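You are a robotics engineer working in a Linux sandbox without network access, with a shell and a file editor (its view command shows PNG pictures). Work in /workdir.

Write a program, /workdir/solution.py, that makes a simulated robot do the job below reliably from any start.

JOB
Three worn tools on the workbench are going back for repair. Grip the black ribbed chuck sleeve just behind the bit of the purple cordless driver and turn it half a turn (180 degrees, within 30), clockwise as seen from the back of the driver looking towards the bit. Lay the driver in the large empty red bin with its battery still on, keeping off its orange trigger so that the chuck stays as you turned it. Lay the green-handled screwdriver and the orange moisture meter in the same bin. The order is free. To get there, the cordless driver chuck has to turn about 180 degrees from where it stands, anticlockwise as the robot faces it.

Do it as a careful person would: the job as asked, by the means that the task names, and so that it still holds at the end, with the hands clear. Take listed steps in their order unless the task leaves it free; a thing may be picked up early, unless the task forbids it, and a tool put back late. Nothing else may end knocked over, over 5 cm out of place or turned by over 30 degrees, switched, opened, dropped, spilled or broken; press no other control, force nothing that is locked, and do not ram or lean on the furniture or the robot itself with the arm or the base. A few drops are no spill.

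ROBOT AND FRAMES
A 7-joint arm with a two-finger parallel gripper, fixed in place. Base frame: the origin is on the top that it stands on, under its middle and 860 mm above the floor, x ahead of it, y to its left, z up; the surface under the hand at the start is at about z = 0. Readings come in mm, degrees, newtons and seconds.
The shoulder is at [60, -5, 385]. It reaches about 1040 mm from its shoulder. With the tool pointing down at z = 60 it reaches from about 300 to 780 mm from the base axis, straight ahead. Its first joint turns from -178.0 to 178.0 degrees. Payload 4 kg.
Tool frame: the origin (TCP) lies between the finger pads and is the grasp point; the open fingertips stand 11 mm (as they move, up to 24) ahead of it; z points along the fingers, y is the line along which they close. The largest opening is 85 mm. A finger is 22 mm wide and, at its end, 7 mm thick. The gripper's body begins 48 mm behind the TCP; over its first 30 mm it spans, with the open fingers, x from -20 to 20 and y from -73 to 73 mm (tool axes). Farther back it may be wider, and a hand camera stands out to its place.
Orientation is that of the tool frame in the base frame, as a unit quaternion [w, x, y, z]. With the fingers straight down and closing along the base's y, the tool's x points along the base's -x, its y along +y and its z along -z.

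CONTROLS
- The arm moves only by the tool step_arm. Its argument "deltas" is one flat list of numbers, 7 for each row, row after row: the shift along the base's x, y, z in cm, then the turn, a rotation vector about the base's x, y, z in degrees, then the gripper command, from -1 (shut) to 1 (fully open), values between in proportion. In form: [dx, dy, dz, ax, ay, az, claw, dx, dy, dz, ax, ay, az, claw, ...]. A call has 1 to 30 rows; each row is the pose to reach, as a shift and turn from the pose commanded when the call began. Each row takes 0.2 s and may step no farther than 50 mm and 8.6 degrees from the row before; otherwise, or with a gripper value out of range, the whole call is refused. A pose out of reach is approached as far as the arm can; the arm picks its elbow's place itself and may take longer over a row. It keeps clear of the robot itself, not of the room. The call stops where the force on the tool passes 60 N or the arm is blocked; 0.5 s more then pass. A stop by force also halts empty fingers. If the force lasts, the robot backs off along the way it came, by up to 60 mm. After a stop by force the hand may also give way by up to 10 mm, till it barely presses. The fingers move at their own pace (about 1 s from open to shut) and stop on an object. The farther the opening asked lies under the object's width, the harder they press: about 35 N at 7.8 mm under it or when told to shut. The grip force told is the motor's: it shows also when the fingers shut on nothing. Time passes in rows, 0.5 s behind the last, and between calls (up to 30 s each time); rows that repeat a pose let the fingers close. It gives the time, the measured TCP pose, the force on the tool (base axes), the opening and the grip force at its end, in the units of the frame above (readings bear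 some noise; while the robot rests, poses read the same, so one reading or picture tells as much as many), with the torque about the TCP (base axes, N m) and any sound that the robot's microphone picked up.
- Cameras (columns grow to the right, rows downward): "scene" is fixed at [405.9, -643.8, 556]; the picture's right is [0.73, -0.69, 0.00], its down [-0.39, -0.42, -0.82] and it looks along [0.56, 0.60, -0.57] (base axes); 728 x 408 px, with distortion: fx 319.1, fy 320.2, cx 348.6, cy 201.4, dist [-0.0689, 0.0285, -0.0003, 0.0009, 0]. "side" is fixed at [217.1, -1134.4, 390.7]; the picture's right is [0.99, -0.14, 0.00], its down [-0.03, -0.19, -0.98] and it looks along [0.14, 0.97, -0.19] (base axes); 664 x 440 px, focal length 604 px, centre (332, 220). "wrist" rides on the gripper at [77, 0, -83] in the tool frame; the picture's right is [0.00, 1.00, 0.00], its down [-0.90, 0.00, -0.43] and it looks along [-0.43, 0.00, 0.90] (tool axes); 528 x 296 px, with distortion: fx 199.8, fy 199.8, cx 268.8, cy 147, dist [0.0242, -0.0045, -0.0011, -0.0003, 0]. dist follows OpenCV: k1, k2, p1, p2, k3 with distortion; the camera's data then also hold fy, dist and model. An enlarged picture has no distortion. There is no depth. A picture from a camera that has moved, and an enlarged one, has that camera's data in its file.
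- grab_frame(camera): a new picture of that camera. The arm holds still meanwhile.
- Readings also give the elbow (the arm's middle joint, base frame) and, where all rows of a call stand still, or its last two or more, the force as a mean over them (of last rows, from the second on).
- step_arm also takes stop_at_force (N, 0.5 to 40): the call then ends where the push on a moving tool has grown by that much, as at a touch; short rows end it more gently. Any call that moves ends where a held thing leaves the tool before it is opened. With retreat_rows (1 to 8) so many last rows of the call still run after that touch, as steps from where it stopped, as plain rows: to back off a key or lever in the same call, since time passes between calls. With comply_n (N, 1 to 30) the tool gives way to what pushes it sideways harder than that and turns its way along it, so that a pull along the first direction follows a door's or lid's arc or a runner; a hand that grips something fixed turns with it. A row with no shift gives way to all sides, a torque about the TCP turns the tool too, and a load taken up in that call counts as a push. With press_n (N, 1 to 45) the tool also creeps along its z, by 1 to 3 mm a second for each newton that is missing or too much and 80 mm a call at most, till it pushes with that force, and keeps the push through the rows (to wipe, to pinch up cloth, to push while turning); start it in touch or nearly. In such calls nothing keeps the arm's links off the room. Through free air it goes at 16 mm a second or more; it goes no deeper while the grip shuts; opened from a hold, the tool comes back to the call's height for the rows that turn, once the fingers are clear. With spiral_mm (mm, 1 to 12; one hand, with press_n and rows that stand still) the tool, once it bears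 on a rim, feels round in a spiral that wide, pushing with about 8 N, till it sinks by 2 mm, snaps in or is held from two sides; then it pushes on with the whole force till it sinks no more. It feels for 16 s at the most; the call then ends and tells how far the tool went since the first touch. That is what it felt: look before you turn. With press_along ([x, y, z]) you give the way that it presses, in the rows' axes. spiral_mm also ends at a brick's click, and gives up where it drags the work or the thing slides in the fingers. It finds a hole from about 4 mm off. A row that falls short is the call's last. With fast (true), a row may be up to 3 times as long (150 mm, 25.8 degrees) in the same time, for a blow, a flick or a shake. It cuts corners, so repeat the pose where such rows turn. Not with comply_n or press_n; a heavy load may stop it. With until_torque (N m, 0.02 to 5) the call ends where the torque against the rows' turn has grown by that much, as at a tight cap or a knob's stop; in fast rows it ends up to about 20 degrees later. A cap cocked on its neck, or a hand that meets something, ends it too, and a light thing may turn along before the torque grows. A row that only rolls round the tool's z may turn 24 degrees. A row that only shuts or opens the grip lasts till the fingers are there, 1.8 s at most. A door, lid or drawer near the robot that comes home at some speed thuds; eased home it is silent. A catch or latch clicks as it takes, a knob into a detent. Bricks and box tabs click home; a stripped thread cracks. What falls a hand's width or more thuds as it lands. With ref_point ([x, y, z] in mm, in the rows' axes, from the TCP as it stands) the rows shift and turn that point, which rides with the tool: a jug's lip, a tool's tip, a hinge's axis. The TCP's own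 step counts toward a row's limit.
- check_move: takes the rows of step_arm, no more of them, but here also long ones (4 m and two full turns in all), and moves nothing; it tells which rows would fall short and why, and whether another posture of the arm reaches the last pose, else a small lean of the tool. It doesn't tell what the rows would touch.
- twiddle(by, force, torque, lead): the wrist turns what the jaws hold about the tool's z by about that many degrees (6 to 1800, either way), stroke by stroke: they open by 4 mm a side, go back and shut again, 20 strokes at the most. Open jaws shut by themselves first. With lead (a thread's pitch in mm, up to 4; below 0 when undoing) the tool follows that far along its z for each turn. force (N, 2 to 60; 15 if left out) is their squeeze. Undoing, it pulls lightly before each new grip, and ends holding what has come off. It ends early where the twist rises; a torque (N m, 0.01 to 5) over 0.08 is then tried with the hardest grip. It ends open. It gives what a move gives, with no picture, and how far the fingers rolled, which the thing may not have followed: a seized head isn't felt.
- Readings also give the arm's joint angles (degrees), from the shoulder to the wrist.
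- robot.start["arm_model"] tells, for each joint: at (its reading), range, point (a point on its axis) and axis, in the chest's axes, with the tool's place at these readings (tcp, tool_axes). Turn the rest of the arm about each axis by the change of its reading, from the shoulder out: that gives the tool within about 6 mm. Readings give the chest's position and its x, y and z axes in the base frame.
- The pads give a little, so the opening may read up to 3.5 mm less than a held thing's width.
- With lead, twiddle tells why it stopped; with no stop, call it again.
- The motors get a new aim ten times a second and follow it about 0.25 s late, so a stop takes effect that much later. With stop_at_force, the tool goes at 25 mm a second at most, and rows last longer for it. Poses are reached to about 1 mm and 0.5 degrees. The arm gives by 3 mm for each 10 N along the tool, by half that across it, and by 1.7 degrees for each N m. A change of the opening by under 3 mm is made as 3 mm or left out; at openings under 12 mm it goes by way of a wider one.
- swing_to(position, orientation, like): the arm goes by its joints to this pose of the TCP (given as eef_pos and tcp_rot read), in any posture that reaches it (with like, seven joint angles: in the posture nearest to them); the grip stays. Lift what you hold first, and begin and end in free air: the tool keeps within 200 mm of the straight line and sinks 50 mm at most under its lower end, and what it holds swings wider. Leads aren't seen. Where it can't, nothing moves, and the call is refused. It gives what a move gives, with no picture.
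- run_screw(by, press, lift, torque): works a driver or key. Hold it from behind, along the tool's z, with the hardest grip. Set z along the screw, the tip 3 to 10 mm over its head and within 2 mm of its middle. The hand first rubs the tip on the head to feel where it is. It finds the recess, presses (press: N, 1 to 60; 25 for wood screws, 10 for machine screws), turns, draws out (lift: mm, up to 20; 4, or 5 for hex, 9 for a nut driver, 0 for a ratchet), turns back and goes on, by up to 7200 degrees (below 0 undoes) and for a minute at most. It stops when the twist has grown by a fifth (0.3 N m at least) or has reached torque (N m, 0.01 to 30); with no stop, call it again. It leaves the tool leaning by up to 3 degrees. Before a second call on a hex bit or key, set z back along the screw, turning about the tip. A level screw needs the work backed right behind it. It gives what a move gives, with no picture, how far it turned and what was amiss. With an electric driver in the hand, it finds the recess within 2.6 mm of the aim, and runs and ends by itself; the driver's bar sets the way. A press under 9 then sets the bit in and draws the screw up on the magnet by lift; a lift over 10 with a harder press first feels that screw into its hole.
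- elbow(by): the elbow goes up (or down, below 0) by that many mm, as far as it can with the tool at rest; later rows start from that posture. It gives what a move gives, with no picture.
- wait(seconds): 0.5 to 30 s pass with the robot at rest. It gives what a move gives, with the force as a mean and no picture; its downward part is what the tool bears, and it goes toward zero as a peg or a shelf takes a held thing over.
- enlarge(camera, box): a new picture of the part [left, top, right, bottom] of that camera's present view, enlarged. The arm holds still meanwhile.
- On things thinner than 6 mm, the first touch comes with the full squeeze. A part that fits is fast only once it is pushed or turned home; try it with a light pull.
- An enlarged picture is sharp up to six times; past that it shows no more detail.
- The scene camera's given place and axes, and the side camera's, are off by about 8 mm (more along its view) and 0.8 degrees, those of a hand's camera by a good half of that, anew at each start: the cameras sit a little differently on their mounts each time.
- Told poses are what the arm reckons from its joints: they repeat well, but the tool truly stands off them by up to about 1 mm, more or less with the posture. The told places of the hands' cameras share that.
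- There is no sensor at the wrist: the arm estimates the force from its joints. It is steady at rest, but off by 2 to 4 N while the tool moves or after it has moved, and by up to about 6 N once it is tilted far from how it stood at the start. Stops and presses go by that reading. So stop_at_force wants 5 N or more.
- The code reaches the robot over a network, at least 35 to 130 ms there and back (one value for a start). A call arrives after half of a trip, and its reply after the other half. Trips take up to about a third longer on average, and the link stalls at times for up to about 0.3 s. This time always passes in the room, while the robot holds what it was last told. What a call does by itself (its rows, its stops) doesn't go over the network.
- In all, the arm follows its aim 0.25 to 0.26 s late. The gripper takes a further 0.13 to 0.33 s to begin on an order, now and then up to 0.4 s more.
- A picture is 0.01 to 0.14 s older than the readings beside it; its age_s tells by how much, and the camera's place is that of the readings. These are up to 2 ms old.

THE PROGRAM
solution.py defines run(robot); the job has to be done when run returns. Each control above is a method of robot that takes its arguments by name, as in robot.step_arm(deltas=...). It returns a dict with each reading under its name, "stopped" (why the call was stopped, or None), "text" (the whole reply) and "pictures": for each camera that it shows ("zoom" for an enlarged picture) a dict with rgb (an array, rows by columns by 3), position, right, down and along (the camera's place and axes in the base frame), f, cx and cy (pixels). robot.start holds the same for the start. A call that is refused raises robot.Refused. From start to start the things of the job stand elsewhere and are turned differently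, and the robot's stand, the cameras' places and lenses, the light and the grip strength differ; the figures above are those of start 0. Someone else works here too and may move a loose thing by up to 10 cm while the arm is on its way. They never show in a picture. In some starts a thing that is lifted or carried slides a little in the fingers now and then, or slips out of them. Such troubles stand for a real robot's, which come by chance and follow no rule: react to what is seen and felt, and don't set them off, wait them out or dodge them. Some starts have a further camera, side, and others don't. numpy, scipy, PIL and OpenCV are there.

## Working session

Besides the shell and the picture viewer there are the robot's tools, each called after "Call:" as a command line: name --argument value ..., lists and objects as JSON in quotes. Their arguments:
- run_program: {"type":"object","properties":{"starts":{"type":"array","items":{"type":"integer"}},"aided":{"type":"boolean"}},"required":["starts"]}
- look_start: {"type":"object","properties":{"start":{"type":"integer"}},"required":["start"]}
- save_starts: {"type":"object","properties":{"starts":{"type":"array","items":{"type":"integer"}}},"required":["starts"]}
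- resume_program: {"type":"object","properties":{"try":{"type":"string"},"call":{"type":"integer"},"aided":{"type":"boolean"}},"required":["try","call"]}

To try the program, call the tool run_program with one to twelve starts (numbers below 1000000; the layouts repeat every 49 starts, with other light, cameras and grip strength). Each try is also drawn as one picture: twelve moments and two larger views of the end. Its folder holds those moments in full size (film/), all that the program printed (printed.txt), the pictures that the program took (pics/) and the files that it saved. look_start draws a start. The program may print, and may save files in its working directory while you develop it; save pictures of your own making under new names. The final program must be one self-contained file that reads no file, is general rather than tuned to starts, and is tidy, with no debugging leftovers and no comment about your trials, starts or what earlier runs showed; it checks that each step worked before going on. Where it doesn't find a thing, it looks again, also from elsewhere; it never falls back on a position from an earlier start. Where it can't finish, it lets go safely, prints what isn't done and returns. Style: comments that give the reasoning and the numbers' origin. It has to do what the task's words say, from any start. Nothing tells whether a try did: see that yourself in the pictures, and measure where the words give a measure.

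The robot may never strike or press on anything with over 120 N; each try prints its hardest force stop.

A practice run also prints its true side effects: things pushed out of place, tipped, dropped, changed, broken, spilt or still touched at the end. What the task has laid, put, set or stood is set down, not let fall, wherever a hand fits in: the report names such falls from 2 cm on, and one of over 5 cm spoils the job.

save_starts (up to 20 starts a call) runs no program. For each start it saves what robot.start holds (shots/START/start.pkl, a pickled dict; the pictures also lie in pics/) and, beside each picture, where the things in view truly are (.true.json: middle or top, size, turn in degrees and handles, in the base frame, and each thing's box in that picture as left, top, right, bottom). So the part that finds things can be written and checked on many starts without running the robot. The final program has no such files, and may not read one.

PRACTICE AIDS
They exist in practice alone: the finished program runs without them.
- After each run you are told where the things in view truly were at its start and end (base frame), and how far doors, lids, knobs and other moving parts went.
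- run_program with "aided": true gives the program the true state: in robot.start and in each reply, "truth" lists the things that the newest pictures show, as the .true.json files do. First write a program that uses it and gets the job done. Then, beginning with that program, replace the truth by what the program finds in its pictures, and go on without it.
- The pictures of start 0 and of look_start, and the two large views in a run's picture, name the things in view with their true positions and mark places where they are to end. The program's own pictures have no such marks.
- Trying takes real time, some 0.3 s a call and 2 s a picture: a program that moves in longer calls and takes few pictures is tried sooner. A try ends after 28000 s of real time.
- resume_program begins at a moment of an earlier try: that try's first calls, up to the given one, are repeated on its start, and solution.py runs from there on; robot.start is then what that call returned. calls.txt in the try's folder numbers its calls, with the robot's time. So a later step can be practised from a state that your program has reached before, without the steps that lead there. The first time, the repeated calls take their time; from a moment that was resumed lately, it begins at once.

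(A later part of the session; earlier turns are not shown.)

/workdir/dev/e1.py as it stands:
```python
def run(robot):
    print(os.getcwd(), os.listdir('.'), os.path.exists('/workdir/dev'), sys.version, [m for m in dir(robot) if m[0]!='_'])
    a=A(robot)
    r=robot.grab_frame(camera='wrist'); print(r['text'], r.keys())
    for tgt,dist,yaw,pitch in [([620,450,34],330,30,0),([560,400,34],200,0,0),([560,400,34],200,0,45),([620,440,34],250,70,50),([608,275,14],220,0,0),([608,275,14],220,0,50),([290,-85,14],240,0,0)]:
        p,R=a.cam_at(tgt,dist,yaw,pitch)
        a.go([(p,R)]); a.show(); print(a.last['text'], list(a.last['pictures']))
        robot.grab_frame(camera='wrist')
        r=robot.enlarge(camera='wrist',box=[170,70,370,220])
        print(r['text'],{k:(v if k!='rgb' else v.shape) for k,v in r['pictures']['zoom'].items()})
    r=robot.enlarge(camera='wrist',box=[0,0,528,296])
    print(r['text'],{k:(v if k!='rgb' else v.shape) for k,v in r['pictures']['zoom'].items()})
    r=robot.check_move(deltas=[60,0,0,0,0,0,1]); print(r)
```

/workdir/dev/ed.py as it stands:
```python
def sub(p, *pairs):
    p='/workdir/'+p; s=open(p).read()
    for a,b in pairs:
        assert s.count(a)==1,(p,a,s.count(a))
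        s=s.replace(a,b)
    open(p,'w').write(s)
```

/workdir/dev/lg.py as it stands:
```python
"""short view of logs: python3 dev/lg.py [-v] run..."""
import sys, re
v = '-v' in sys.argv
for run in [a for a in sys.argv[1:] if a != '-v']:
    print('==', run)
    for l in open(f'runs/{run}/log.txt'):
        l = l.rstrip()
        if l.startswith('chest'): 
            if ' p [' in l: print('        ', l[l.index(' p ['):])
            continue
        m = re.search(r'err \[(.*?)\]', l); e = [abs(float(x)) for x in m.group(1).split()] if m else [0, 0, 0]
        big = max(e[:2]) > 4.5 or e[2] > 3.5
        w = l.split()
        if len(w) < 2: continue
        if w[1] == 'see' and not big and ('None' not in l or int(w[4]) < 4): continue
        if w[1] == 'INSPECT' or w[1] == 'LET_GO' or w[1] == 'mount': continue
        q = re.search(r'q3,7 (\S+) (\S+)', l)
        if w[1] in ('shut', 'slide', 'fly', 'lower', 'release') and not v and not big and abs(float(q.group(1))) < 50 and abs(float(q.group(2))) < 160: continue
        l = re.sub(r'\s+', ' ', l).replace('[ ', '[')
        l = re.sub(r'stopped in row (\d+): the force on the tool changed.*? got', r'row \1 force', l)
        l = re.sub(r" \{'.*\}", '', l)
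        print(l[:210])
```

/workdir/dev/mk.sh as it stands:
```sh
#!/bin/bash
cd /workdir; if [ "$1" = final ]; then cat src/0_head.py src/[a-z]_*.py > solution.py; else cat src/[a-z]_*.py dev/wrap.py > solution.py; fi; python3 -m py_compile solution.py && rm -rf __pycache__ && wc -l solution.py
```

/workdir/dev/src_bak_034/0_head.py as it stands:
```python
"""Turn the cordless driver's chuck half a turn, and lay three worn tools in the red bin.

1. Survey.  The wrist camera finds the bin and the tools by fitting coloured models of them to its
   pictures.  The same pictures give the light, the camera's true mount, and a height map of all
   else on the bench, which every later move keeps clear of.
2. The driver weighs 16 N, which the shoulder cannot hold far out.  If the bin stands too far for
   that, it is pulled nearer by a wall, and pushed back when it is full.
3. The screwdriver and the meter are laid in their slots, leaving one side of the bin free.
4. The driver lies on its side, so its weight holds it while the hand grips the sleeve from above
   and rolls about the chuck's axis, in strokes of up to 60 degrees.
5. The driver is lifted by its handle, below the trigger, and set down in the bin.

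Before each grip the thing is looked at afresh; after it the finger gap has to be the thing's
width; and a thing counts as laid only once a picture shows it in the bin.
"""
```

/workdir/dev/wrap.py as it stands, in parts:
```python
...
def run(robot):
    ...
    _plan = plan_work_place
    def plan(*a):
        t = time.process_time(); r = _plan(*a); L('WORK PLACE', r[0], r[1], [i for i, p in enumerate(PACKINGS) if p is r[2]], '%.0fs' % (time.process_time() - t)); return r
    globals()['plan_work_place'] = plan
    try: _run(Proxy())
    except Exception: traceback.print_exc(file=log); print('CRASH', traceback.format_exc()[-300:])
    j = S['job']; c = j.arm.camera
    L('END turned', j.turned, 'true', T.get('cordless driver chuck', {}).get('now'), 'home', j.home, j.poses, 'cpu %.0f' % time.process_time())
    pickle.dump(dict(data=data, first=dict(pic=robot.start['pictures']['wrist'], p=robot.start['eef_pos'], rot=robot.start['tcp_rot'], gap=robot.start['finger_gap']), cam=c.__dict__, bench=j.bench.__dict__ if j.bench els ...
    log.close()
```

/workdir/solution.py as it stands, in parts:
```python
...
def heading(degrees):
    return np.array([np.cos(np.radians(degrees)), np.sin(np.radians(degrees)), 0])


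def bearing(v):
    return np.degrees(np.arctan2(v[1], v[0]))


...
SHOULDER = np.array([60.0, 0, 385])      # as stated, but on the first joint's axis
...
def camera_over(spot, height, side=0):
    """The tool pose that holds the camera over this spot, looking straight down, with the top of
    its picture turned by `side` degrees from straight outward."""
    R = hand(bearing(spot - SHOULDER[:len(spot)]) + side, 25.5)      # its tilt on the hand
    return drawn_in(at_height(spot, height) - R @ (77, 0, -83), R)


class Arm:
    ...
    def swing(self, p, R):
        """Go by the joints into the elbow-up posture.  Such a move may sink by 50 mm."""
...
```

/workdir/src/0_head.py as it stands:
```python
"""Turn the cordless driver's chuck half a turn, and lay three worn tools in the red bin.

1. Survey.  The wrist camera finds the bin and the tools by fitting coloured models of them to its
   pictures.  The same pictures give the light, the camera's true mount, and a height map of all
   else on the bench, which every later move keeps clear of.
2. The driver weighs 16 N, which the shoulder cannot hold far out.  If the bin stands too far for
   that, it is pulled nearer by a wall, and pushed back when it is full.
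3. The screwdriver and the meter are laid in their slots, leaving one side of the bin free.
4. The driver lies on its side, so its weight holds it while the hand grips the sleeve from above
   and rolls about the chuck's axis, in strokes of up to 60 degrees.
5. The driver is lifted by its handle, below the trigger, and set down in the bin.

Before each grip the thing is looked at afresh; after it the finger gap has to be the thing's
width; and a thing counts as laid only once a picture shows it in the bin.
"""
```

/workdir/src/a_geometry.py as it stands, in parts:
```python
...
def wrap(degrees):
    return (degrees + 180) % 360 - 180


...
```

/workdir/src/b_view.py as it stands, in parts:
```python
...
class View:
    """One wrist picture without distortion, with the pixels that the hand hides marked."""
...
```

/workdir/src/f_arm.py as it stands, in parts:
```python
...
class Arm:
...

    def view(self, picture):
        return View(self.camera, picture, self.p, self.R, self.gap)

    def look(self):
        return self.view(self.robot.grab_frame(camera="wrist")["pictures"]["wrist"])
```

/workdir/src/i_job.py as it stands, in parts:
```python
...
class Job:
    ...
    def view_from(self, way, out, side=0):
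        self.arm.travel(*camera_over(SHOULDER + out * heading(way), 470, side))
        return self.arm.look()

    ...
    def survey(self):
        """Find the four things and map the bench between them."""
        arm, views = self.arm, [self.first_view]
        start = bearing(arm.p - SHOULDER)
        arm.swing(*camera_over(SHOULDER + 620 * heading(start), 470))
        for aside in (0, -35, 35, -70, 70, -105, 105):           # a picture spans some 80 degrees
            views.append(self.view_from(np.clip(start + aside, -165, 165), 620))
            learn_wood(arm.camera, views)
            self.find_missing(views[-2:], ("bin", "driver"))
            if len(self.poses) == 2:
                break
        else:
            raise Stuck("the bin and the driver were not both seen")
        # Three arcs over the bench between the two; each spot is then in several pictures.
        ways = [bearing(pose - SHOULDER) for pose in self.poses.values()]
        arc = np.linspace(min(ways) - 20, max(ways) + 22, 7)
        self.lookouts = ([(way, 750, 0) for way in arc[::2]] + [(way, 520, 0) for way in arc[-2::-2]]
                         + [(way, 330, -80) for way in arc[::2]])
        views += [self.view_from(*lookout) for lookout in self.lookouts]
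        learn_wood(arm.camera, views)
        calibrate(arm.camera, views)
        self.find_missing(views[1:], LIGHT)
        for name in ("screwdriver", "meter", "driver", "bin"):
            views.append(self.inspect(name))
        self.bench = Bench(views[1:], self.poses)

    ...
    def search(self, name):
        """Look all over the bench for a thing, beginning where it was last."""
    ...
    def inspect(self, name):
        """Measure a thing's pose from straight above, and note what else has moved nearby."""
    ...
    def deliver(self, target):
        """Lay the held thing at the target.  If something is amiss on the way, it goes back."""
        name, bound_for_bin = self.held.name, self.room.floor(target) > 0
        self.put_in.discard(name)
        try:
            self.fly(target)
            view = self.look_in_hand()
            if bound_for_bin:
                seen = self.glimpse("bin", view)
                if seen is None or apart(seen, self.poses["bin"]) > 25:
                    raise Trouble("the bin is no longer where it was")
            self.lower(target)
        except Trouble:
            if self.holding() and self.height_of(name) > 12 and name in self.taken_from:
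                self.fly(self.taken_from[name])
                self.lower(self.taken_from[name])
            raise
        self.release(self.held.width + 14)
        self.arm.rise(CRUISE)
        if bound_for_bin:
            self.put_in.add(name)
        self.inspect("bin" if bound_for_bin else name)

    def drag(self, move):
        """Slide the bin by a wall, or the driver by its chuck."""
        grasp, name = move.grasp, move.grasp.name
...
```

Call:
run_program --starts '[250,662,723,774,837,910]' --aided true

```text
start 250: the program ran to its end; ended at 663 s after 253 calls; force stops 0; side effects: none; picture: runs/035_start250/film.png
truly, at the start (base frame, mm): cordless driver chuck middle [637.0, 400.0, 34.0], turned to -0.0 degrees (shut 0.0, open 360.0); cross screwdriver middle [465.0, -26.0, 15.0], turned -63.0 degrees; bad parts bin top [779.0, -40.0, 4.0], turned -92.0 degrees; cordless driver middle [735.0, 467.0, 34.0], turned 180.0 degrees; moisture meter middle [524.0, 335.0, 14.0], turned 119.0 degrees; battery pack middle [370.0, 500.0, 84.0], turned 0.0 degrees; battery charger plug middle [480.0, 680.0, 200.0], turned 0.0 degrees; treated block middle [290.0, 280.0, 19.0], turned 1.0 degrees; switch box middle [150.0, 360.0, 35.0], turned -10.0 degrees; battery charger cord middle [457.0, 647.0, 55.0]; moisture meter power switch middle [560.0, 354.0, 44.0], turned to -0.0 degrees (shut 0.0, open 50.0); square outlet box middle [130.0, 600.0, 20.0], turned 6.0 degrees; pine block middle [290.0, 170.0, 19.0], turned 1.0 degrees; work light power switch middle [-5.0, 448.0, 94.0], turned to -0.0 degrees (shut 0.0, open 50.0); box of wood screws middle [570.0, 630.0, 30.0], turned -2.0 degrees; duplex receptacle middle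 [150.0, 190.0, 13.0], turned 5.0 degrees
truly, at the end (base frame, mm): cordless driver chuck middle [688.0, 4.0, 38.0], turned to 178.2 degrees (shut 0.0, open 360.0); cross screwdriver middle [834.0, 31.0, 19.0], turned 143.0 degrees; bad parts bin top [772.0, -46.0, 4.0], turned -93.0 degrees; cordless driver middle [751.0, -96.0, 38.0], turned 88.0 degrees; moisture meter middle [760.0, 17.0, 18.0], turned -139.0 degrees; cordless driver direction switch middle [638.0, -97.0, 44.0], turned to 0.0 degrees (shut 0.0, open 50.0); cordless driver trigger middle [734.0, -71.0, 38.0], slid to -0.0 (shut 0.0, open 8.0); moisture meter power switch middle [733.0, 48.0, 48.0], turned to -0.0 degrees (shut 0.0, open 50.0); parts bin middle [772.0, -46.0, 35.0], turned -93.0 degrees; battery pack middle [873.0, -107.0, 38.0], turned 88.0 degrees; black screw middle [920.0, 205.0, 102.0], slid to 0.0 (shut 0.0, open 25.0); brass screw middle [980.0, 205.0, 102.0], slid to 0.0 (shut 0.0, open 25.0)
truly, parts that move: cordless driver chuck turns from 0 (shut) to 360 (open) degrees: -0 at the start, -0.5 to 179.1 on the way, 178.2 at the end; moisture meter power switch turns from 0 (shut) to 50 (open) degrees: -0 at the start, -0 to -0 on the way, -0 at the end; work light power switch turns from 0 (shut) to 50 (open) degrees: -0 at the start, -0 to -0 on the way, -0 at the end; cordless driver direction switch turns from 0 (shut) to 50 (open) degrees: 0 at the start, 0 to 0 on the way, 0 at the end; cordless driver trigger slides from 0 (shut) to 8 (open) mm: -0 at the start, -0 to -0 on the way, -0 at the end; black screw slides from 0 (shut) to 25 (open) mm: 0 at the start, 0 to 0 on the way, 0 at the end; first nail slides from 0 (shut) to 25 (open) mm: 0 at the start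, 0 to 0 on the way, 0 at the end; brass screw slides from 0 (shut) to 25 (open) mm: 0 at the start, 0 to 0 on the way, 0 at the end
Looking again: the meter does not show under the hand as it should.
Looking again: the arm stopped at [455. 324.  69.]: stopped in row 2: the held thing left the tool; the commanded pose is now the measured one.
Done: the chuck is turned and the three tools lie in the bin.

start 662: the program ran to its end; ended at 472 s after 160 calls; force stops 0; side effects: none; picture: runs/035_start662/film.png
truly, at the start (base frame, mm): cordless driver chuck middle [698.0, -132.0, 34.0], turned to -0.0 degrees (shut 0.0, open 360.0); cross screwdriver middle [108.0, -220.0, 15.0], turned -169.0 degrees; bad parts bin top [412.0, -426.0, 4.0], turned -125.0 degrees; cordless driver middle [815.0, -154.0, 34.0], turned 135.0 degrees; moisture meter middle [580.0, -79.0, 14.0], turned 71.0 degrees; battery pack middle [580.0, 127.0, 84.0], turned -45.0 degrees; moisture meter power switch middle [619.0, -92.0, 44.0], turned to -0.0 degrees (shut 0.0, open 50.0); battery charger plug middle [785.0, 177.0, 200.0], turned -45.0 degrees; treated block middle [368.0, 28.0, 19.0], turned -44.0 degrees; battery charger cord middle [745.0, 170.0, 55.0]; pine block middle [290.0, -50.0, 19.0], turned -44.0 degrees; cordless driver trigger middle [784.0, -149.0, 34.0], slid to -0.0 (shut 0.0, open 8.0); box of wood screws middle [813.0, 78.0, 30.0], turned -47.0 degrees; switch box middle [325.0, 184.0, 35.0], turned -55.0 degrees; cordless driver direction switch middle [739.0, -237.0, 40.0], turned to 0.0 degrees (shut 0.0, open 50.0); duplex receptacle middle [205.0, 64.0, 13.0], turned -40.0 degrees
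truly, at the end (base frame, mm): cordless driver chuck middle [453.0, -509.0, 38.0], turned to 179.7 degrees (shut 0.0, open 360.0); cross screwdriver middle [311.0, -424.0, 19.0], turned 101.0 degrees; bad parts bin top [412.0, -426.0, 4.0], turned -125.0 degrees; cordless driver middle [459.0, -391.0, 38.0], turned -127.0 degrees; moisture meter middle [398.0, -498.0, 18.0], turned -16.0 degrees; battery pack middle [365.0, -313.0, 38.0], turned -127.0 degrees; cordless driver trigger middle [458.0, -421.0, 38.0], slid to -0.0 (shut 0.0, open 8.0); parts bin middle [412.0, -426.0, 35.0], turned -125.0 degrees; moisture meter power switch middle [387.0, -537.0, 48.0], turned to -0.0 degrees (shut 0.0, open 50.0); cordless driver direction switch middle [552.0, -455.0, 44.0], turned to 0.0 degrees (shut 0.0, open 50.0); pine block middle [290.0, -50.0, 19.0], turned -44.0 degrees
truly, parts that move: cordless driver chuck turns from 0 (shut) to 360 (open) degrees: -0 at the start, -1.9 to 179.7 on the way, 179.7 at the end; moisture meter power switch turns from 0 (shut) to 50 (open) degrees: -0 at the start, -0 to -0 on the way, -0 at the end; cordless driver trigger slides from 0 (shut) to 8 (open) mm: -0 at the start, -0 to -0 on the way, -0 at the end; cordless driver direction switch turns from 0 (shut) to 50 (open) degrees: 0 at the start, 0 to 0 on the way, 0 at the end; black screw slides from 0 (shut) to 25 (open) mm: 0 at the start, 0 to 0 on the way, 0 at the end; first nail slides from 0 (shut) to 25 (open) mm: 0 at the start, 0 to 0 on the way, 0 at the end; brass screw slides from 0 (shut) to 25 (open) mm: 0 at the start, 0 to 0 on the way, 0 at the end; second nail slides from 0 (shut) to 25 (open) mm: 0 at the start, 0 to 0 on the way, 0 at the end
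Done: the chuck is turned and the three tools lie in the bin.

start 723: the program ran to its end; ended at 662 s after 203 calls; force stops 0; side effects: none; picture: runs/035_start723/film.png
truly, at the start (base frame, mm): cordless driver chuck middle [687.0, 400.0, 34.0], turned to -0.0 degrees (shut 0.0, open 360.0); cross screwdriver middle [355.0, -58.0, 15.0], turned -166.0 degrees; bad parts bin top [863.0, -6.0, 4.0], turned 84.0 degrees; cordless driver middle [785.0, 467.0, 34.0], turned 180.0 degrees; moisture meter middle [521.0, 290.0, 14.0], turned 142.0 degrees; moisture meter power switch middle [546.0, 322.0, 44.0], turned to -0.0 degrees (shut 0.0, open 50.0); pine block middle [340.0, 170.0, 19.0], turned 1.0 degrees; treated block middle [340.0, 280.0, 19.0], turned 1.0 degrees; battery pack middle [420.0, 500.0, 84.0], turned 0.0 degrees
truly, at the end (base frame, mm): cordless driver chuck middle [760.0, 40.0, 38.0], turned to 177.1 degrees (shut 0.0, open 360.0); cross screwdriver middle [916.0, 61.0, 19.0], turned 140.0 degrees; bad parts bin top [847.0, -12.0, 4.0], turned 85.0 degrees; cordless driver middle [822.0, -61.0, 38.0], turned 87.0 degrees; moisture meter middle [836.0, 52.0, 18.0], turned -142.0 degrees; cordless driver direction switch middle [709.0, -60.0, 44.0], turned to 0.0 degrees (shut 0.0, open 50.0); cordless driver trigger middle [805.0, -35.0, 38.0], slid to -0.0 (shut 0.0, open 8.0); moisture meter power switch middle [811.0, 84.0, 48.0], turned to -0.0 degrees (shut 0.0, open 50.0); parts bin middle [847.0, -12.0, 35.0], turned 85.0 degrees; battery pack middle [943.0, -72.0, 38.0], turned 87.0 degrees; black screw middle [970.0, 205.0, 102.0], slid to 0.0 (shut 0.0, open 25.0); brass screw middle [1030.0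, 205.0, 102.0], slid to 0.0 (shut 0.0, open 25.0); first nail middle [980.0, 275.0, 102.0], slid to 0.0 (shut 0.0, open 25.0); zinc screw middle [1090.0, 205.0, 102.0], slid to 0.0 (shut 0.0, open 25.0)
truly, parts that move: cordless driver chuck turns from 0 (shut) to 360 (open) degrees: -0 at the start, -0.6 to 177.3 on the way, 177.1 at the end; moisture meter power switch turns from 0 (shut) to 50 (open) degrees: -0 at the start, -0 to -0 on the way, -0 at the end; black screw slides from 0 (shut) to 25 (open) mm: 0 at the start, 0 to 0 on the way, 0 at the end; cordless driver direction switch turns from 0 (shut) to 50 (open) degrees: 0 at the start, 0 to 0 on the way, 0 at the end; brass screw slides from 0 (shut) to 25 (open) mm: 0 at the start, 0 to 0 on the way, 0 at the end; zinc screw slides from 0 (shut) to 25 (open) mm: 0 at the start, 0 to 0 on the way, 0 at the end; second nail slides from 0 (shut) to 25 (open) mm: 0 at the start, 0 to 0 on the way, 0 at the end; first nail slides from 0 (shut) to 25 (open) mm: 0 at the start, 0 to 0 on the way, 0 at the end
Done: the chuck is turned and the three tools lie in the bin.

start 774: the program ran to its end; ended at 748 s after 228 calls; force stops 0; side effects: none; picture: runs/035_start774/film.png
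truly, at the start (base frame, mm): cordless driver chuck middle [769.0, -203.0, 34.0], turned to -0.0 degrees (shut 0.0, open 360.0); cross screwdriver middle [144.0, -295.0, 15.0], turned -49.0 degrees; bad parts bin top [672.0, -675.0, 4.0], turned 44.0 degrees; cordless driver middle [885.0, -225.0, 34.0], turned 135.0 degrees; moisture meter middle [541.0, -297.0, 14.0], turned 23.0 degrees; moisture meter power switch middle [557.0, -335.0, 44.0], turned to -0.0 degrees (shut 0.0, open 50.0); treated block middle [438.0, -42.0, 19.0], turned -44.0 degrees; pine block middle [361.0, -120.0, 19.0], turned -44.0 degrees; battery pack middle [651.0, 57.0, 84.0], turned -45.0 degrees; duplex receptacle middle [276.0, -7.0, 13.0], turned -40.0 degrees
truly, at the end (base frame, mm): cordless driver chuck middle [627.0, -577.0, 38.0], turned to 178.6 degrees (shut 0.0, open 360.0); cross screwdriver middle [753.0, -657.0, 19.0], turned 98.0 degrees; bad parts bin top [654.0, -672.0, 4.0], turned 43.0 degrees; cordless driver middle [605.0, -694.0, 38.0], turned 45.0 degrees; moisture meter middle [689.0, -619.0, 18.0], turned 178.0 degrees; cordless driver direction switch middle [522.0, -618.0, 44.0], turned to 0.1 degrees (shut 0.0, open 50.0); cordless driver trigger middle [609.0, -664.0, 38.0], slid to -0.0 (shut 0.0, open 8.0); moisture meter power switch middle [691.0, -578.0, 48.0], turned to -0.0 degrees (shut 0.0, open 50.0); parts bin middle [654.0, -672.0, 35.0], turned 43.0 degrees; black screw middle [831.0, -541.0, 102.0], slid to 0.0 (shut 0.0, open 25.0); battery pack middle [687.0, -784.0, 38.0], turned 45.0 degrees; brass screw middle [873.0, -583.0, 102.0], slid to 0.0 (shut 0.0, open 25.0); first nail middle [887.0, -499.0, 102.0], slid to 0.0 (shut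 0.0, open 25.0); zinc screw middle [916.0, -626.0, 102.0], slid to 0.0 (shut 0.0, open 25.0); second nail middle [944.0, -555.0, 102.0], slid to 0.0 (shut 0.0, open 25.0)
truly, parts that move: cordless driver chuck turns from 0 (shut) to 360 (open) degrees: -0 at the start, -0.9 to 179.2 on the way, 178.6 at the end; moisture meter power switch turns from 0 (shut) to 50 (open) degrees: -0 at the start, -0 to -0 on the way, -0 at the end; cordless driver direction switch turns from 0 (shut) to 50 (open) degrees: 0 at the start, 0 to 0.1 on the way, 0.1 at the end; cordless driver trigger slides from 0 (shut) to 8 (open) mm: -0 at the start, -0 to -0 on the way, -0 at the end; black screw slides from 0 (shut) to 25 (open) mm: 0 at the start, 0 to 0 on the way, 0 at the end; first nail slides from 0 (shut) to 25 (open) mm: 0 at the start, 0 to 0 on the way, 0 at the end; brass screw slides from 0 (shut) to 25 (open) mm: 0 at the start, 0 to 0 on the way, 0 at the end; zinc screw slides from 0 (shut) to 25 (open) mm: 0 at the start, 0 to 0 on the way, 0 at the end
Done: the chuck is turned and the three tools lie in the bin.

start 837: the program ran to its end; ended at 698 s after 252 calls; force stops 0; side effects: none; picture: runs/035_start837/film.png
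truly, at the start (base frame, mm): cordless driver chuck middle [637.0, 400.0, 34.0], turned to -0.0 degrees (shut 0.0, open 360.0); cross screwdriver middle [590.0, 11.0, 15.0], turned 76.0 degrees; bad parts bin top [892.0, 0.0, 4.0], turned 74.0 degrees; cordless driver middle [735.0, 467.0, 34.0], turned 180.0 degrees; moisture meter middle [555.0, 208.0, 14.0], turned -140.0 degrees
truly, at the end (base frame, mm): cordless driver chuck middle [807.0, 62.0, 38.0], turned to 177.1 degrees (shut 0.0, open 360.0); cross screwdriver middle [959.0, 55.0, 19.0], turned 130.0 degrees; bad parts bin top [882.0, -3.0, 4.0], turned 74.0 degrees; cordless driver middle [847.0, -50.0, 38.0], turned 76.0 degrees; moisture meter middle [887.0, 57.0, 18.0], turned -152.0 degrees; cordless driver direction switch middle [737.0, -27.0, 44.0], turned to 0.0 degrees (shut 0.0, open 50.0); cordless driver trigger middle [836.0, -21.0, 38.0], slid to -0.0 (shut 0.0, open 8.0); moisture meter power switch middle [868.0, 93.0, 48.0], turned to -0.0 degrees (shut 0.0, open 50.0); parts bin middle [882.0, -3.0, 35.0], turned 74.0 degrees; black screw middle [920.0, 205.0, 102.0], slid to 0.0 (shut 0.0, open 25.0); battery pack middle [964.0, -85.0, 38.0], turned 76.0 degrees; brass screw middle [980.0, 205.0, 102.0], slid to 0.0 (shut 0.0, open 25.0); first nail middle [930.0, 275.0, 102.0], slid to 0.0 (shut 0.0, open 25.0); zinc screw middle [1040.0, 205.0, 102.0], slid to 0.0 (shut 0.0, open 25.0); second nail middle [1010.0, 275.0, 102.0], slid to 0.0 (shut 0.0, open 25.0)
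truly, parts that move: cordless driver chuck turns from 0 (shut) to 360 (open) degrees: -0 at the start, -1.5 to 179.2 on the way, 177.1 at the end; moisture meter power switch turns from 0 (shut) to 50 (open) degrees: -0 at the start, -0 to -0 on the way, -0 at the end; black screw slides from 0 (shut) to 25 (open) mm: 0 at the start, 0 to 0 on the way, 0 at the end; cordless driver direction switch turns from 0 (shut) to 50 (open) degrees: 0 at the start, 0 to 0 on the way, 0 at the end; brass screw slides from 0 (shut) to 25 (open) mm: 0 at the start, 0 to 0 on the way, 0 at the end; zinc screw slides from 0 (shut) to 25 (open) mm: 0 at the start, 0 to 0 on the way, 0 at the end; first nail slides from 0 (shut) to 25 (open) mm: 0 at the start, 0 to 0 on the way, 0 at the end; second nail slides from 0 (shut) to 25 (open) mm: 0 at the start, 0 to 0 on the way, 0 at the end
Looking again: the screwdriver does not show under the hand as it should.
Done: the chuck is turned and the three tools lie in the bin.

start 910: the program ran to its end; ended at 667 s after 217 calls; force stops 0; side effects: none; picture: runs/035_start910/film.png
truly, at the start (base frame, mm): cordless driver chuck middle [637.0, 400.0, 34.0], turned to -0.0 degrees (shut 0.0, open 360.0); cross screwdriver middle [630.0, 75.0, 15.0], turned 94.0 degrees; bad parts bin top [888.0, -23.0, 4.0], turned -85.0 degrees; cordless driver middle [735.0, 467.0, 34.0], turned 180.0 degrees; moisture meter middle [478.0, 272.0, 14.0], turned -96.0 degrees; moisture meter power switch middle [437.0, 276.0, 44.0], turned to -0.0 degrees (shut 0.0, open 50.0); treated block middle [290.0, 280.0, 19.0], turned 1.0 degrees; battery pack middle [370.0, 500.0, 84.0], turned 0.0 degrees; pine block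 middle [290.0, 170.0, 19.0], turned 1.0 degrees; switch box middle [150.0, 360.0, 35.0], turned -10.0 degrees; duplex receptacle middle [150.0, 190.0, 13.0], turned 5.0 degrees; battery charger plug middle [480.0, 680.0, 200.0], turned 0.0 degrees
truly, at the end (base frame, mm): cordless driver chuck middle [791.0, 5.0, 38.0], turned to 179.2 degrees (shut 0.0, open 360.0); cross screwdriver middle [934.0, 54.0, 19.0], turned 151.0 degrees; bad parts bin top [886.0, -33.0, 4.0], turned -84.0 degrees; cordless driver middle [870.0, -84.0, 38.0], turned 97.0 degrees; moisture meter middle [865.0, 26.0, 18.0], turned -130.0 degrees; moisture meter power switch middle [834.0, 52.0, 48.0], turned to -0.0 degrees (shut 0.0, open 50.0); cordless driver trigger middle [849.0, -61.0, 38.0], slid to -0.0 (shut 0.0, open 8.0); cordless driver direction switch middle [759.0, -103.0, 44.0], turned to 0.0 degrees (shut 0.0, open 50.0); parts bin middle [886.0, -33.0, 35.0], turned -84.0 degrees; battery pack middle [991.0, -73.0, 38.0], turned 97.0 degrees; black screw middle [920.0, 205.0, 102.0], slid to 0.0 (shut 0.0, open 25.0); brass screw middle [980.0, 205.0, 102.0], slid to 0.0 (shut 0.0, open 25.0); first nail middle [930.0, 275.0, 102.0], slid to 0.0 (shut 0.0, open 25.0); zinc screw middle [1040.0, 205.0, 102.0], slid to 0.0 (shut 0.0, open 25.0); second nail middle [1010.0, 275.0, 102.0], slid to 0.0 (shut 0.0, open 25.0)
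truly, parts that move: cordless driver chuck turns from 0 (shut) to 360 (open) degrees: -0 at the start, -0.6 to 179.2 on the way, 179.2 at the end; moisture meter power switch turns from 0 (shut) to 50 (open) degrees: -0 at the start, -0 to -0 on the way, -0 at the end; cordless driver trigger slides from 0 (shut) to 8 (open) mm: -0 at the start, -0 to -0 on the way, -0 at the end; cordless driver direction switch turns from 0 (shut) to 50 (open) degrees: 0 at the start, 0 to 0 on the way, 0 at the end; black screw slides from 0 (shut) to 25 (open) mm: 0 at the start, 0 to 0 on the way, 0 at the end; brass screw slides from 0 (shut) to 25 (open) mm: 0 at the start, 0 to 0 on the way, 0 at the end; first nail slides from 0 (shut) to 25 (open) mm: 0 at the start, 0 to 0 on the way, 0 at the end; zinc screw slides from 0 (shut) to 25 (open) mm: 0 at the start, 0 to 0 on the way, 0 at the end
Done: the chuck is turned and the three tools lie in the bin.
```

Call:
resume_program --try "034_start250" --call 89 --aided true

```text
start 250: the program crashed; ended at 198 s after 0 calls; force stops 0; side effects: bin bad parts was pushed out of place; picture: runs/036_start250/film.png
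truly, at the start (base frame, mm): cordless driver chuck middle [637.0, 400.0, 34.0], turned to -0.0 degrees (shut 0.0, open 360.0); cross screwdriver middle [465.0, -26.0, 15.0], turned -63.0 degrees; bad parts bin top [779.0, -40.0, 4.0], turned -92.0 degrees; cordless driver middle [735.0, 467.0, 34.0], turned 180.0 degrees; moisture meter middle [524.0, 335.0, 14.0], turned 119.0 degrees; battery pack middle [370.0, 500.0, 84.0], turned 0.0 degrees; battery charger plug middle [480.0, 680.0, 200.0], turned 0.0 degrees; treated block middle [290.0, 280.0, 19.0], turned 1.0 degrees; switch box middle [150.0, 360.0, 35.0], turned -10.0 degrees; battery charger cord middle [457.0, 647.0, 55.0]; moisture meter power switch middle [560.0, 354.0, 44.0], turned to -0.0 degrees (shut 0.0, open 50.0); square outlet box middle [130.0, 600.0, 20.0], turned 6.0 degrees; pine block middle [290.0, 170.0, 19.0], turned 1.0 degrees; work light power switch middle [-5.0, 448.0, 94.0], turned to -0.0 degrees (shut 0.0, open 50.0); box of wood screws middle [570.0, 630.0, 30.0], turned -2.0 degrees; duplex receptacle middle [150.0, 190.0, 13.0], turned 5.0 degrees
truly, at the end (base frame, mm): cordless driver chuck middle [637.0, 400.0, 34.0], turned to -0.0 degrees (shut 0.0, open 360.0); cross screwdriver middle [466.0, 27.0, 15.0], turned -94.0 degrees; bad parts bin top [682.0, -41.0, 4.0], turned -93.0 degrees; cordless driver middle [735.0, 467.0, 34.0], turned 180.0 degrees; moisture meter middle [524.0, 335.0, 14.0], turned 119.0 degrees; pine block middle [290.0, 170.0, 19.0], turned 1.0 degrees; treated block middle [290.0, 280.0, 19.0], turned 1.0 degrees; moisture meter power switch middle [560.0, 354.0, 44.0], turned to -0.0 degrees (shut 0.0, open 50.0); parts bin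 middle [682.0, -41.0, 35.0], turned -93.0 degrees; duplex receptacle middle [150.0, 190.0, 13.0], turned 5.0 degrees; cordless driver direction switch middle [740.0, 354.0, 40.0], turned to 0.0 degrees (shut 0.0, open 50.0); battery pack middle [370.0, 500.0, 84.0], turned 0.0 degrees; switch box middle [150.0, 360.0, 35.0], turned -10.0 degrees
truly, parts that move: cordless driver chuck turns from 0 (shut) to 360 (open) degrees: -0 at the start, -0 to -0 on the way, -0 at the end; moisture meter power switch turns from 0 (shut) to 50 (open) degrees: -0 at the start, -0 to -0 on the way, -0 at the end; work light power switch turns from 0 (shut) to 50 (open) degrees: -0 at the start, -0 to -0 on the way, -0 at the end; cordless driver direction switch turns from 0 (shut) to 50 (open) degrees: 0 at the start, 0 to 0 on the way, 0 at the end; cordless driver trigger slides from 0 (shut) to 8 (open) mm: -0 at the start, -0 to -0 on the way, -0 at the end; black screw slides from 0 (shut) to 25 (open) mm: 0 at the start, 0 to 0 on the way, 0 at the end; first nail slides from 0 (shut) to 25 (open) mm: 0 at the start, 0 to 0 on the way, 0 at the end; brass screw slides from 0 (shut) to 25 (open) mm: 0 at the start, 0 to 0 on the way, 0 at the end
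CRASH _run(Proxy())
         ~~~~^^^^^^^^^
  File "solution.py", line 2019, in run
    job = Job(robot)
  File "solution.py", line 1498, in __init__
    self.first_view = self.arm.view(robot.start["pictures"]["wrist"])
                                    ~~~~~~~~~~~~~~~~~~~~~~~^^^^^^^^^
KeyError: 'wrist'

Traceback (most recent call last):
  File "solution.py", line 2116, in run
    j = S['job']; c = j.arm.camera
                      ^^^^^
AttributeError: 'NoneType' object has no attribute 'arm'
```

```bash
cd /workdir && cat > /tmp/e.py <<'EOF'
import sys; sys.path.insert(0,'/workdir/dev')
from ed import sub
sub('src/i_job.py',
 ('''        self.first_view = self.arm.view(robot.start["pictures"]["wrist"])
''',''),
 ('[self.first_view]','[self.arm.look()]'))
sub('src/f_arm.py',
 ('''    def view(self, picture):
        return View(self.camera, picture, self.p, self.R, self.gap)

    def look(self):
        return self.view(self.robot.grab_frame(camera="wrist")["pictures"]["wrist"])
''','''    def look(self):
        picture = self.robot.grab_frame(camera="wrist")["pictures"]["wrist"]
        return View(self.camera, picture, self.p, self.R, self.gap)
'''))
sub('dev/wrap.py',("robot.start['pictures']['wrist']","robot.start['pictures'].get('wrist')"))
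EOF
python3 /tmp/e.py && grep -n "\.view(\|first_view" src/*.py; dev/mk.sh
```

```text
2116 solution.py
```

Call:
resume_program --try "034_start250" --call 89 --aided true

```text
start 250: the program ran to its end; ended at 781 s after 223 calls; force stops 0; side effects: bin bad parts was pushed out of place; picture: runs/037_start250/film.png
truly, at the start (base frame, mm): cordless driver chuck middle [637.0, 400.0, 34.0], turned to -0.0 degrees (shut 0.0, open 360.0); cross screwdriver middle [465.0, -26.0, 15.0], turned -63.0 degrees; bad parts bin top [779.0, -40.0, 4.0], turned -92.0 degrees; cordless driver middle [735.0, 467.0, 34.0], turned 180.0 degrees; moisture meter middle [524.0, 335.0, 14.0], turned 119.0 degrees; battery pack middle [370.0, 500.0, 84.0], turned 0.0 degrees; battery charger plug middle [480.0, 680.0, 200.0], turned 0.0 degrees; treated block middle [290.0, 280.0, 19.0], turned 1.0 degrees; switch box middle [150.0, 360.0, 35.0], turned -10.0 degrees; battery charger cord middle [457.0, 647.0, 55.0]; moisture meter power switch middle [560.0, 354.0, 44.0], turned to -0.0 degrees (shut 0.0, open 50.0); square outlet box middle [130.0, 600.0, 20.0], turned 6.0 degrees; pine block middle [290.0, 170.0, 19.0], turned 1.0 degrees; work light power switch middle [-5.0, 448.0, 94.0], turned to -0.0 degrees (shut 0.0, open 50.0); box of wood screws middle [570.0, 630.0, 30.0], turned -2.0 degrees; duplex receptacle middle [150.0, 190.0, 13.0], turned 5.0 degrees
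truly, at the end (base frame, mm): cordless driver chuck middle [592.0, 11.0, 38.0], turned to 178.9 degrees (shut 0.0, open 360.0); cross screwdriver middle [741.0, 38.0, 19.0], turned 143.0 degrees; bad parts bin top [678.0, -40.0, 4.0], turned -93.0 degrees; cordless driver middle [657.0, -89.0, 38.0], turned 88.0 degrees; moisture meter middle [666.0, 23.0, 18.0], turned -140.0 degrees; cordless driver direction switch middle [544.0, -91.0, 44.0], turned to 0.0 degrees (shut 0.0, open 50.0); cordless driver trigger middle [639.0, -64.0, 38.0], slid to -0.0 (shut 0.0, open 8.0); moisture meter power switch middle [640.0, 54.0, 48.0], turned to -0.0 degrees (shut 0.0, open 50.0); parts bin middle [678.0, -40.0, 35.0], turned -93.0 degrees; battery pack middle [778.0, -98.0, 38.0], turned 88.0 degrees
truly, parts that move: cordless driver chuck turns from 0 (shut) to 360 (open) degrees: -0 at the start, -0.2 to 178.9 on the way, 178.9 at the end; moisture meter power switch turns from 0 (shut) to 50 (open) degrees: -0 at the start, -0 to -0 on the way, -0 at the end; work light power switch turns from 0 (shut) to 50 (open) degrees: -0 at the start, -0 to -0 on the way, -0 at the end; cordless driver direction switch turns from 0 (shut) to 50 (open) degrees: 0 at the start, 0 to 0 on the way, 0 at the end; black screw slides from 0 (shut) to 25 (open) mm: 0 at the start, 0 to 0 on the way, 0 at the end; first nail slides from 0 (shut) to 25 (open) mm: 0 at the start, 0 to 0 on the way, 0 at the end; brass screw slides from 0 (shut) to 25 (open) mm: 0 at the start, 0 to 0 on the way, 0 at the end; zinc screw slides from 0 (shut) to 25 (open) mm: 0 at the start, 0 to 0 on the way, 0 at the end
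Done: the chuck is turned and the three tools lie in the bin.
```

```bash
cd /workdir && python3 dev/lg.py 037_start250 | cut -c1-170
```

```text
== 037_start250
 0 SURVEY #0
 207 see bin pic 1 [691.2 -39.5 87.9] err [-1.9 9.1 0.9]
 207 see driver pic 1 [747. 489.6 -178.9] err [2. -4.6 1.1] z34 tilt90
 274 WORK PLACE 43.82223089535789 [680.2 -42.1 87.4] [1] 4s
 274 DRAG #39 score 24 bin spot [0. 168.] az 180 lean 0 open 30 way 2 to [720.2 -42.1 87.4] target None
 321 WORK PLACE 45.490445642870085 [692.1 -1.5 86.3] [0] 4s
 330 CARRY #53 score 22 screwdriver spot [15 0] az 0 lean 0 open 54 way 1 to [470.7 84.4 -94.7] target [440.7 84.4 -94.7]
 362 DRAG #75 score 25 bin spot [148. 116.7] az 270 lean 0 open 30 way 2 to [692.1 -1.5 86.3] target None
 386 CARRY #89 score 24 screwdriver spot [15 0] az 0 lean -13 open 54 way 1 to [441.5 82.4 -94.8] target [805.3 38.2 141.8]
 420 lower p [790. 51.1 33. ] att [141.8 -13. -0.1] F [0.2, -0.7, 1.9] gap 33.1 q3,7 -39 111 M [0.0, -0.09, 0.22] err [-4.6 0.5 -0.8] z19 tilt3
 439 CARRY #112 score 16 meter spot [8 0] az 180 lean 13 open 76 way 3 to [523.5 310. -150.8] target [682.8 59.5 -49.2]
 462 fly p [688.7 50.6 127.5] att [130.6 13.5 0. ] F [0.3, 0.5, -2.1] gap 56.0 q3,7 -59 111 M [-0.08, -0.1, -0.08] err [1.7 2. -0.5] z112 tilt6
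 469 stop: row 6 force p [690.1, 50.7, 32.7] F [-0.3, -0.3, 0.7] q [-15.7, 84.6, -56.4, 44.8, 48.2, 75.7, 110.8] gap 56.0
 469 lower p [690.1 50.7 32.7] att [129.7 13.1 0.2] F [-0.3, -0.3, 0.7] gap 56.0 q3,7 -56 111 M [0.15, -0.07, 0.04] err [1.8 0.2 0.9] z18 tilt0
 471 release p [690.4 50.8 32.7] att [129.7 13.1 0.2] F [0.9, -0.4, -0.1] gap 70.5 q3,7 -56 111 M [-0.05, 0.0, 0.08]
 482 DRAG #134 score 25 driver spot [110 85] az 0 lean 0 open 57 way 2 to [623.4 385.8 -180. ] target None
 494 shut p [640.2 399.5 41.8] att [-180. 0.2 0.1] F [0.4, -1.5, -1.6] gap 38.0 q3,7 -53 131 M [0.27, 0.08, -0.12] err [-1. 1.4 0. ] z34 tilt90
 613 slide p [514.4 303.8 40.7] att [-179.9 -0.3 0. ] F [3.3, 3.0, -0.5] gap 37.6 q3,7 -50 104 M [0.2, -0.19, -0.04] err [0.2 0.8 0.1] z34 tilt90
 615 release p [514.4 303.7 40.7] att [-179.9 -0.3 0. ] F [0.4, 0.3, -1.6] gap 57.2 q3,7 -50 104 M [0.16, -0.08, -0.02]
 621 TURN_CHUCK #163
 666 CARRY #184 score 19 driver spot [0 -2] az 264 lean 24 open 72 way 4 to [584.7 347.7 -203.9] target [690. -69.4 87.8]
 731 SLID driver by 19 [-0.9 8.9] expected z 136 err [-1.3 7.4 -0.5] z111 tilt90
 731 see driver pic 44 [678.5 -69.6 87.8] err [-1.3 7.4 -0.5] z111 tilt90
 747 DRAG #210 score 21 bin spot [148. -70.] az 270 lean 15 open 30 way 2 to [674.2 -41.6 87.1] target None
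 781 END turned 179.76587324806377 true 178.9 home [680.2 -42.1 87.4] cpu 51
```

```bash
cd /workdir && python3 - <<'EOF'
import glob,re,collections
N=collections.Counter()
for f in sorted(glob.glob('runs/03[1-7]*/log.txt')):
    L=[l.split() for l in open(f)]; name=None
    for i,w in enumerate(L):
        if len(w)>4 and w[1] in('CARRY','RIGHT'): name=w[5]
        if len(w)>1 and w[1]=='DRAG': name=None
        if name and len(w)>1 and w[1]=='release' and i+1<len(L) and L[i+1][1]=='INSPECT' and L[i+1][3]=='bin' and L[i-1][1]=='lower':
            k=i+2; got='skipped'
            while k<len(L) and L[k][1]=='see':
                if L[k][2]==name: got='None' if L[k][5]=='None' else 'seen'
                k+=1
            N[name,got]+=1
            if got!='seen': print(f,w[0],name,got)
print(N)
EOF
```

```text
runs/031_start14/log.txt 484 meter skipped
Counter({('screwdriver', 'seen'): 37, ('driver', 'seen'): 37, ('meter', 'seen'): 36, ('meter', 'skipped'): 1})
```

```bash
cd /workdir && cat > /tmp/e.py <<'EOF'
import sys; sys.path.insert(0,'/workdir/dev')
from ed import sub
sub('src/i_job.py',
 ('''        self.inspect("bin" if bound_for_bin else name)
''','''        self.inspect("bin" if bound_for_bin else name)
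        if name not in self.fresh | self.rolled_over:        # the look at the bin did not show it
            self.inspect(name)
'''),
 ('''        start = bearing(arm.p - SHOULDER)
        arm.swing(*camera_over(SHOULDER + 620 * heading(start), 470))
        for aside in (0, -35, 35, -70, 70, -105, 105):           # a picture spans some 80 degrees
            views.append(self.view_from(np.clip(start + aside, -165, 165), 620))
''','''        ahead = bearing(arm.p - SHOULDER)
        arm.swing(*camera_over(SHOULDER + 620 * heading(ahead), 470))
        # A picture spans some 80 degrees of a ring about the arm; a nearer ring follows if need be.
        for out, aside in itertools.product((620, 520), (0, -35, 35, -70, 70, -105, 105)):
            views.append(self.view_from(np.clip(ahead + aside, -165, 165), out))
'''))
sub('src/0_head.py',
 ('''Before each grip the thing is looked at afresh; after it the finger gap has to be the thing's
width; and a thing counts as laid only once a picture shows it in the bin.
''','''Before each grip the thing is looked at afresh, while it is held the finger gap has to be its
width, and afterwards a look from above checks where it has ended.
'''))
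EOF
python3 /tmp/e.py && dev/mk.sh final && awk 'length>120{print FILENAME": "FNR}' solution.py; cp -r src dev/src_bak_038; cp solution.py dev/final_038.py
grep -nE 'open\(|pickle|truth|import os|sleep|\.json' solution.py; echo "--- comments that might speak of trials:"; python3 - <<'EOF'
import tokenize,re
for t in tokenize.generate_tokens(open('/workdir/solution.py').readline):
    if t.type in(tokenize.COMMENT,tokenize.STRING) and re.search(r'\b(trial|trials|starts?|runs?|earlier|tested|debug|TODO|seed)\b',t.string): print(t.start[0],t.string[:110].replace('\n',' '))
EOF
md5sum solution.py
```

```text
2045 solution.py
--- comments that might speak of trials:
212 """Drop what was worked out with an earlier wood colour or mount."""
438 """How well the thing is there, from -1 to 1, and the largest share of it that a picture shows.      All colou
1118 """Grasps across a part that runs along `line`, with the camera on either side.  The leans     count positive 
1345 """A grip on one of the bin's walls for sliding it to this pose.  The bin keeps its bearing     best if the wa
577a3fa91e3a1c061380d20097a7dc43  solution.py
```

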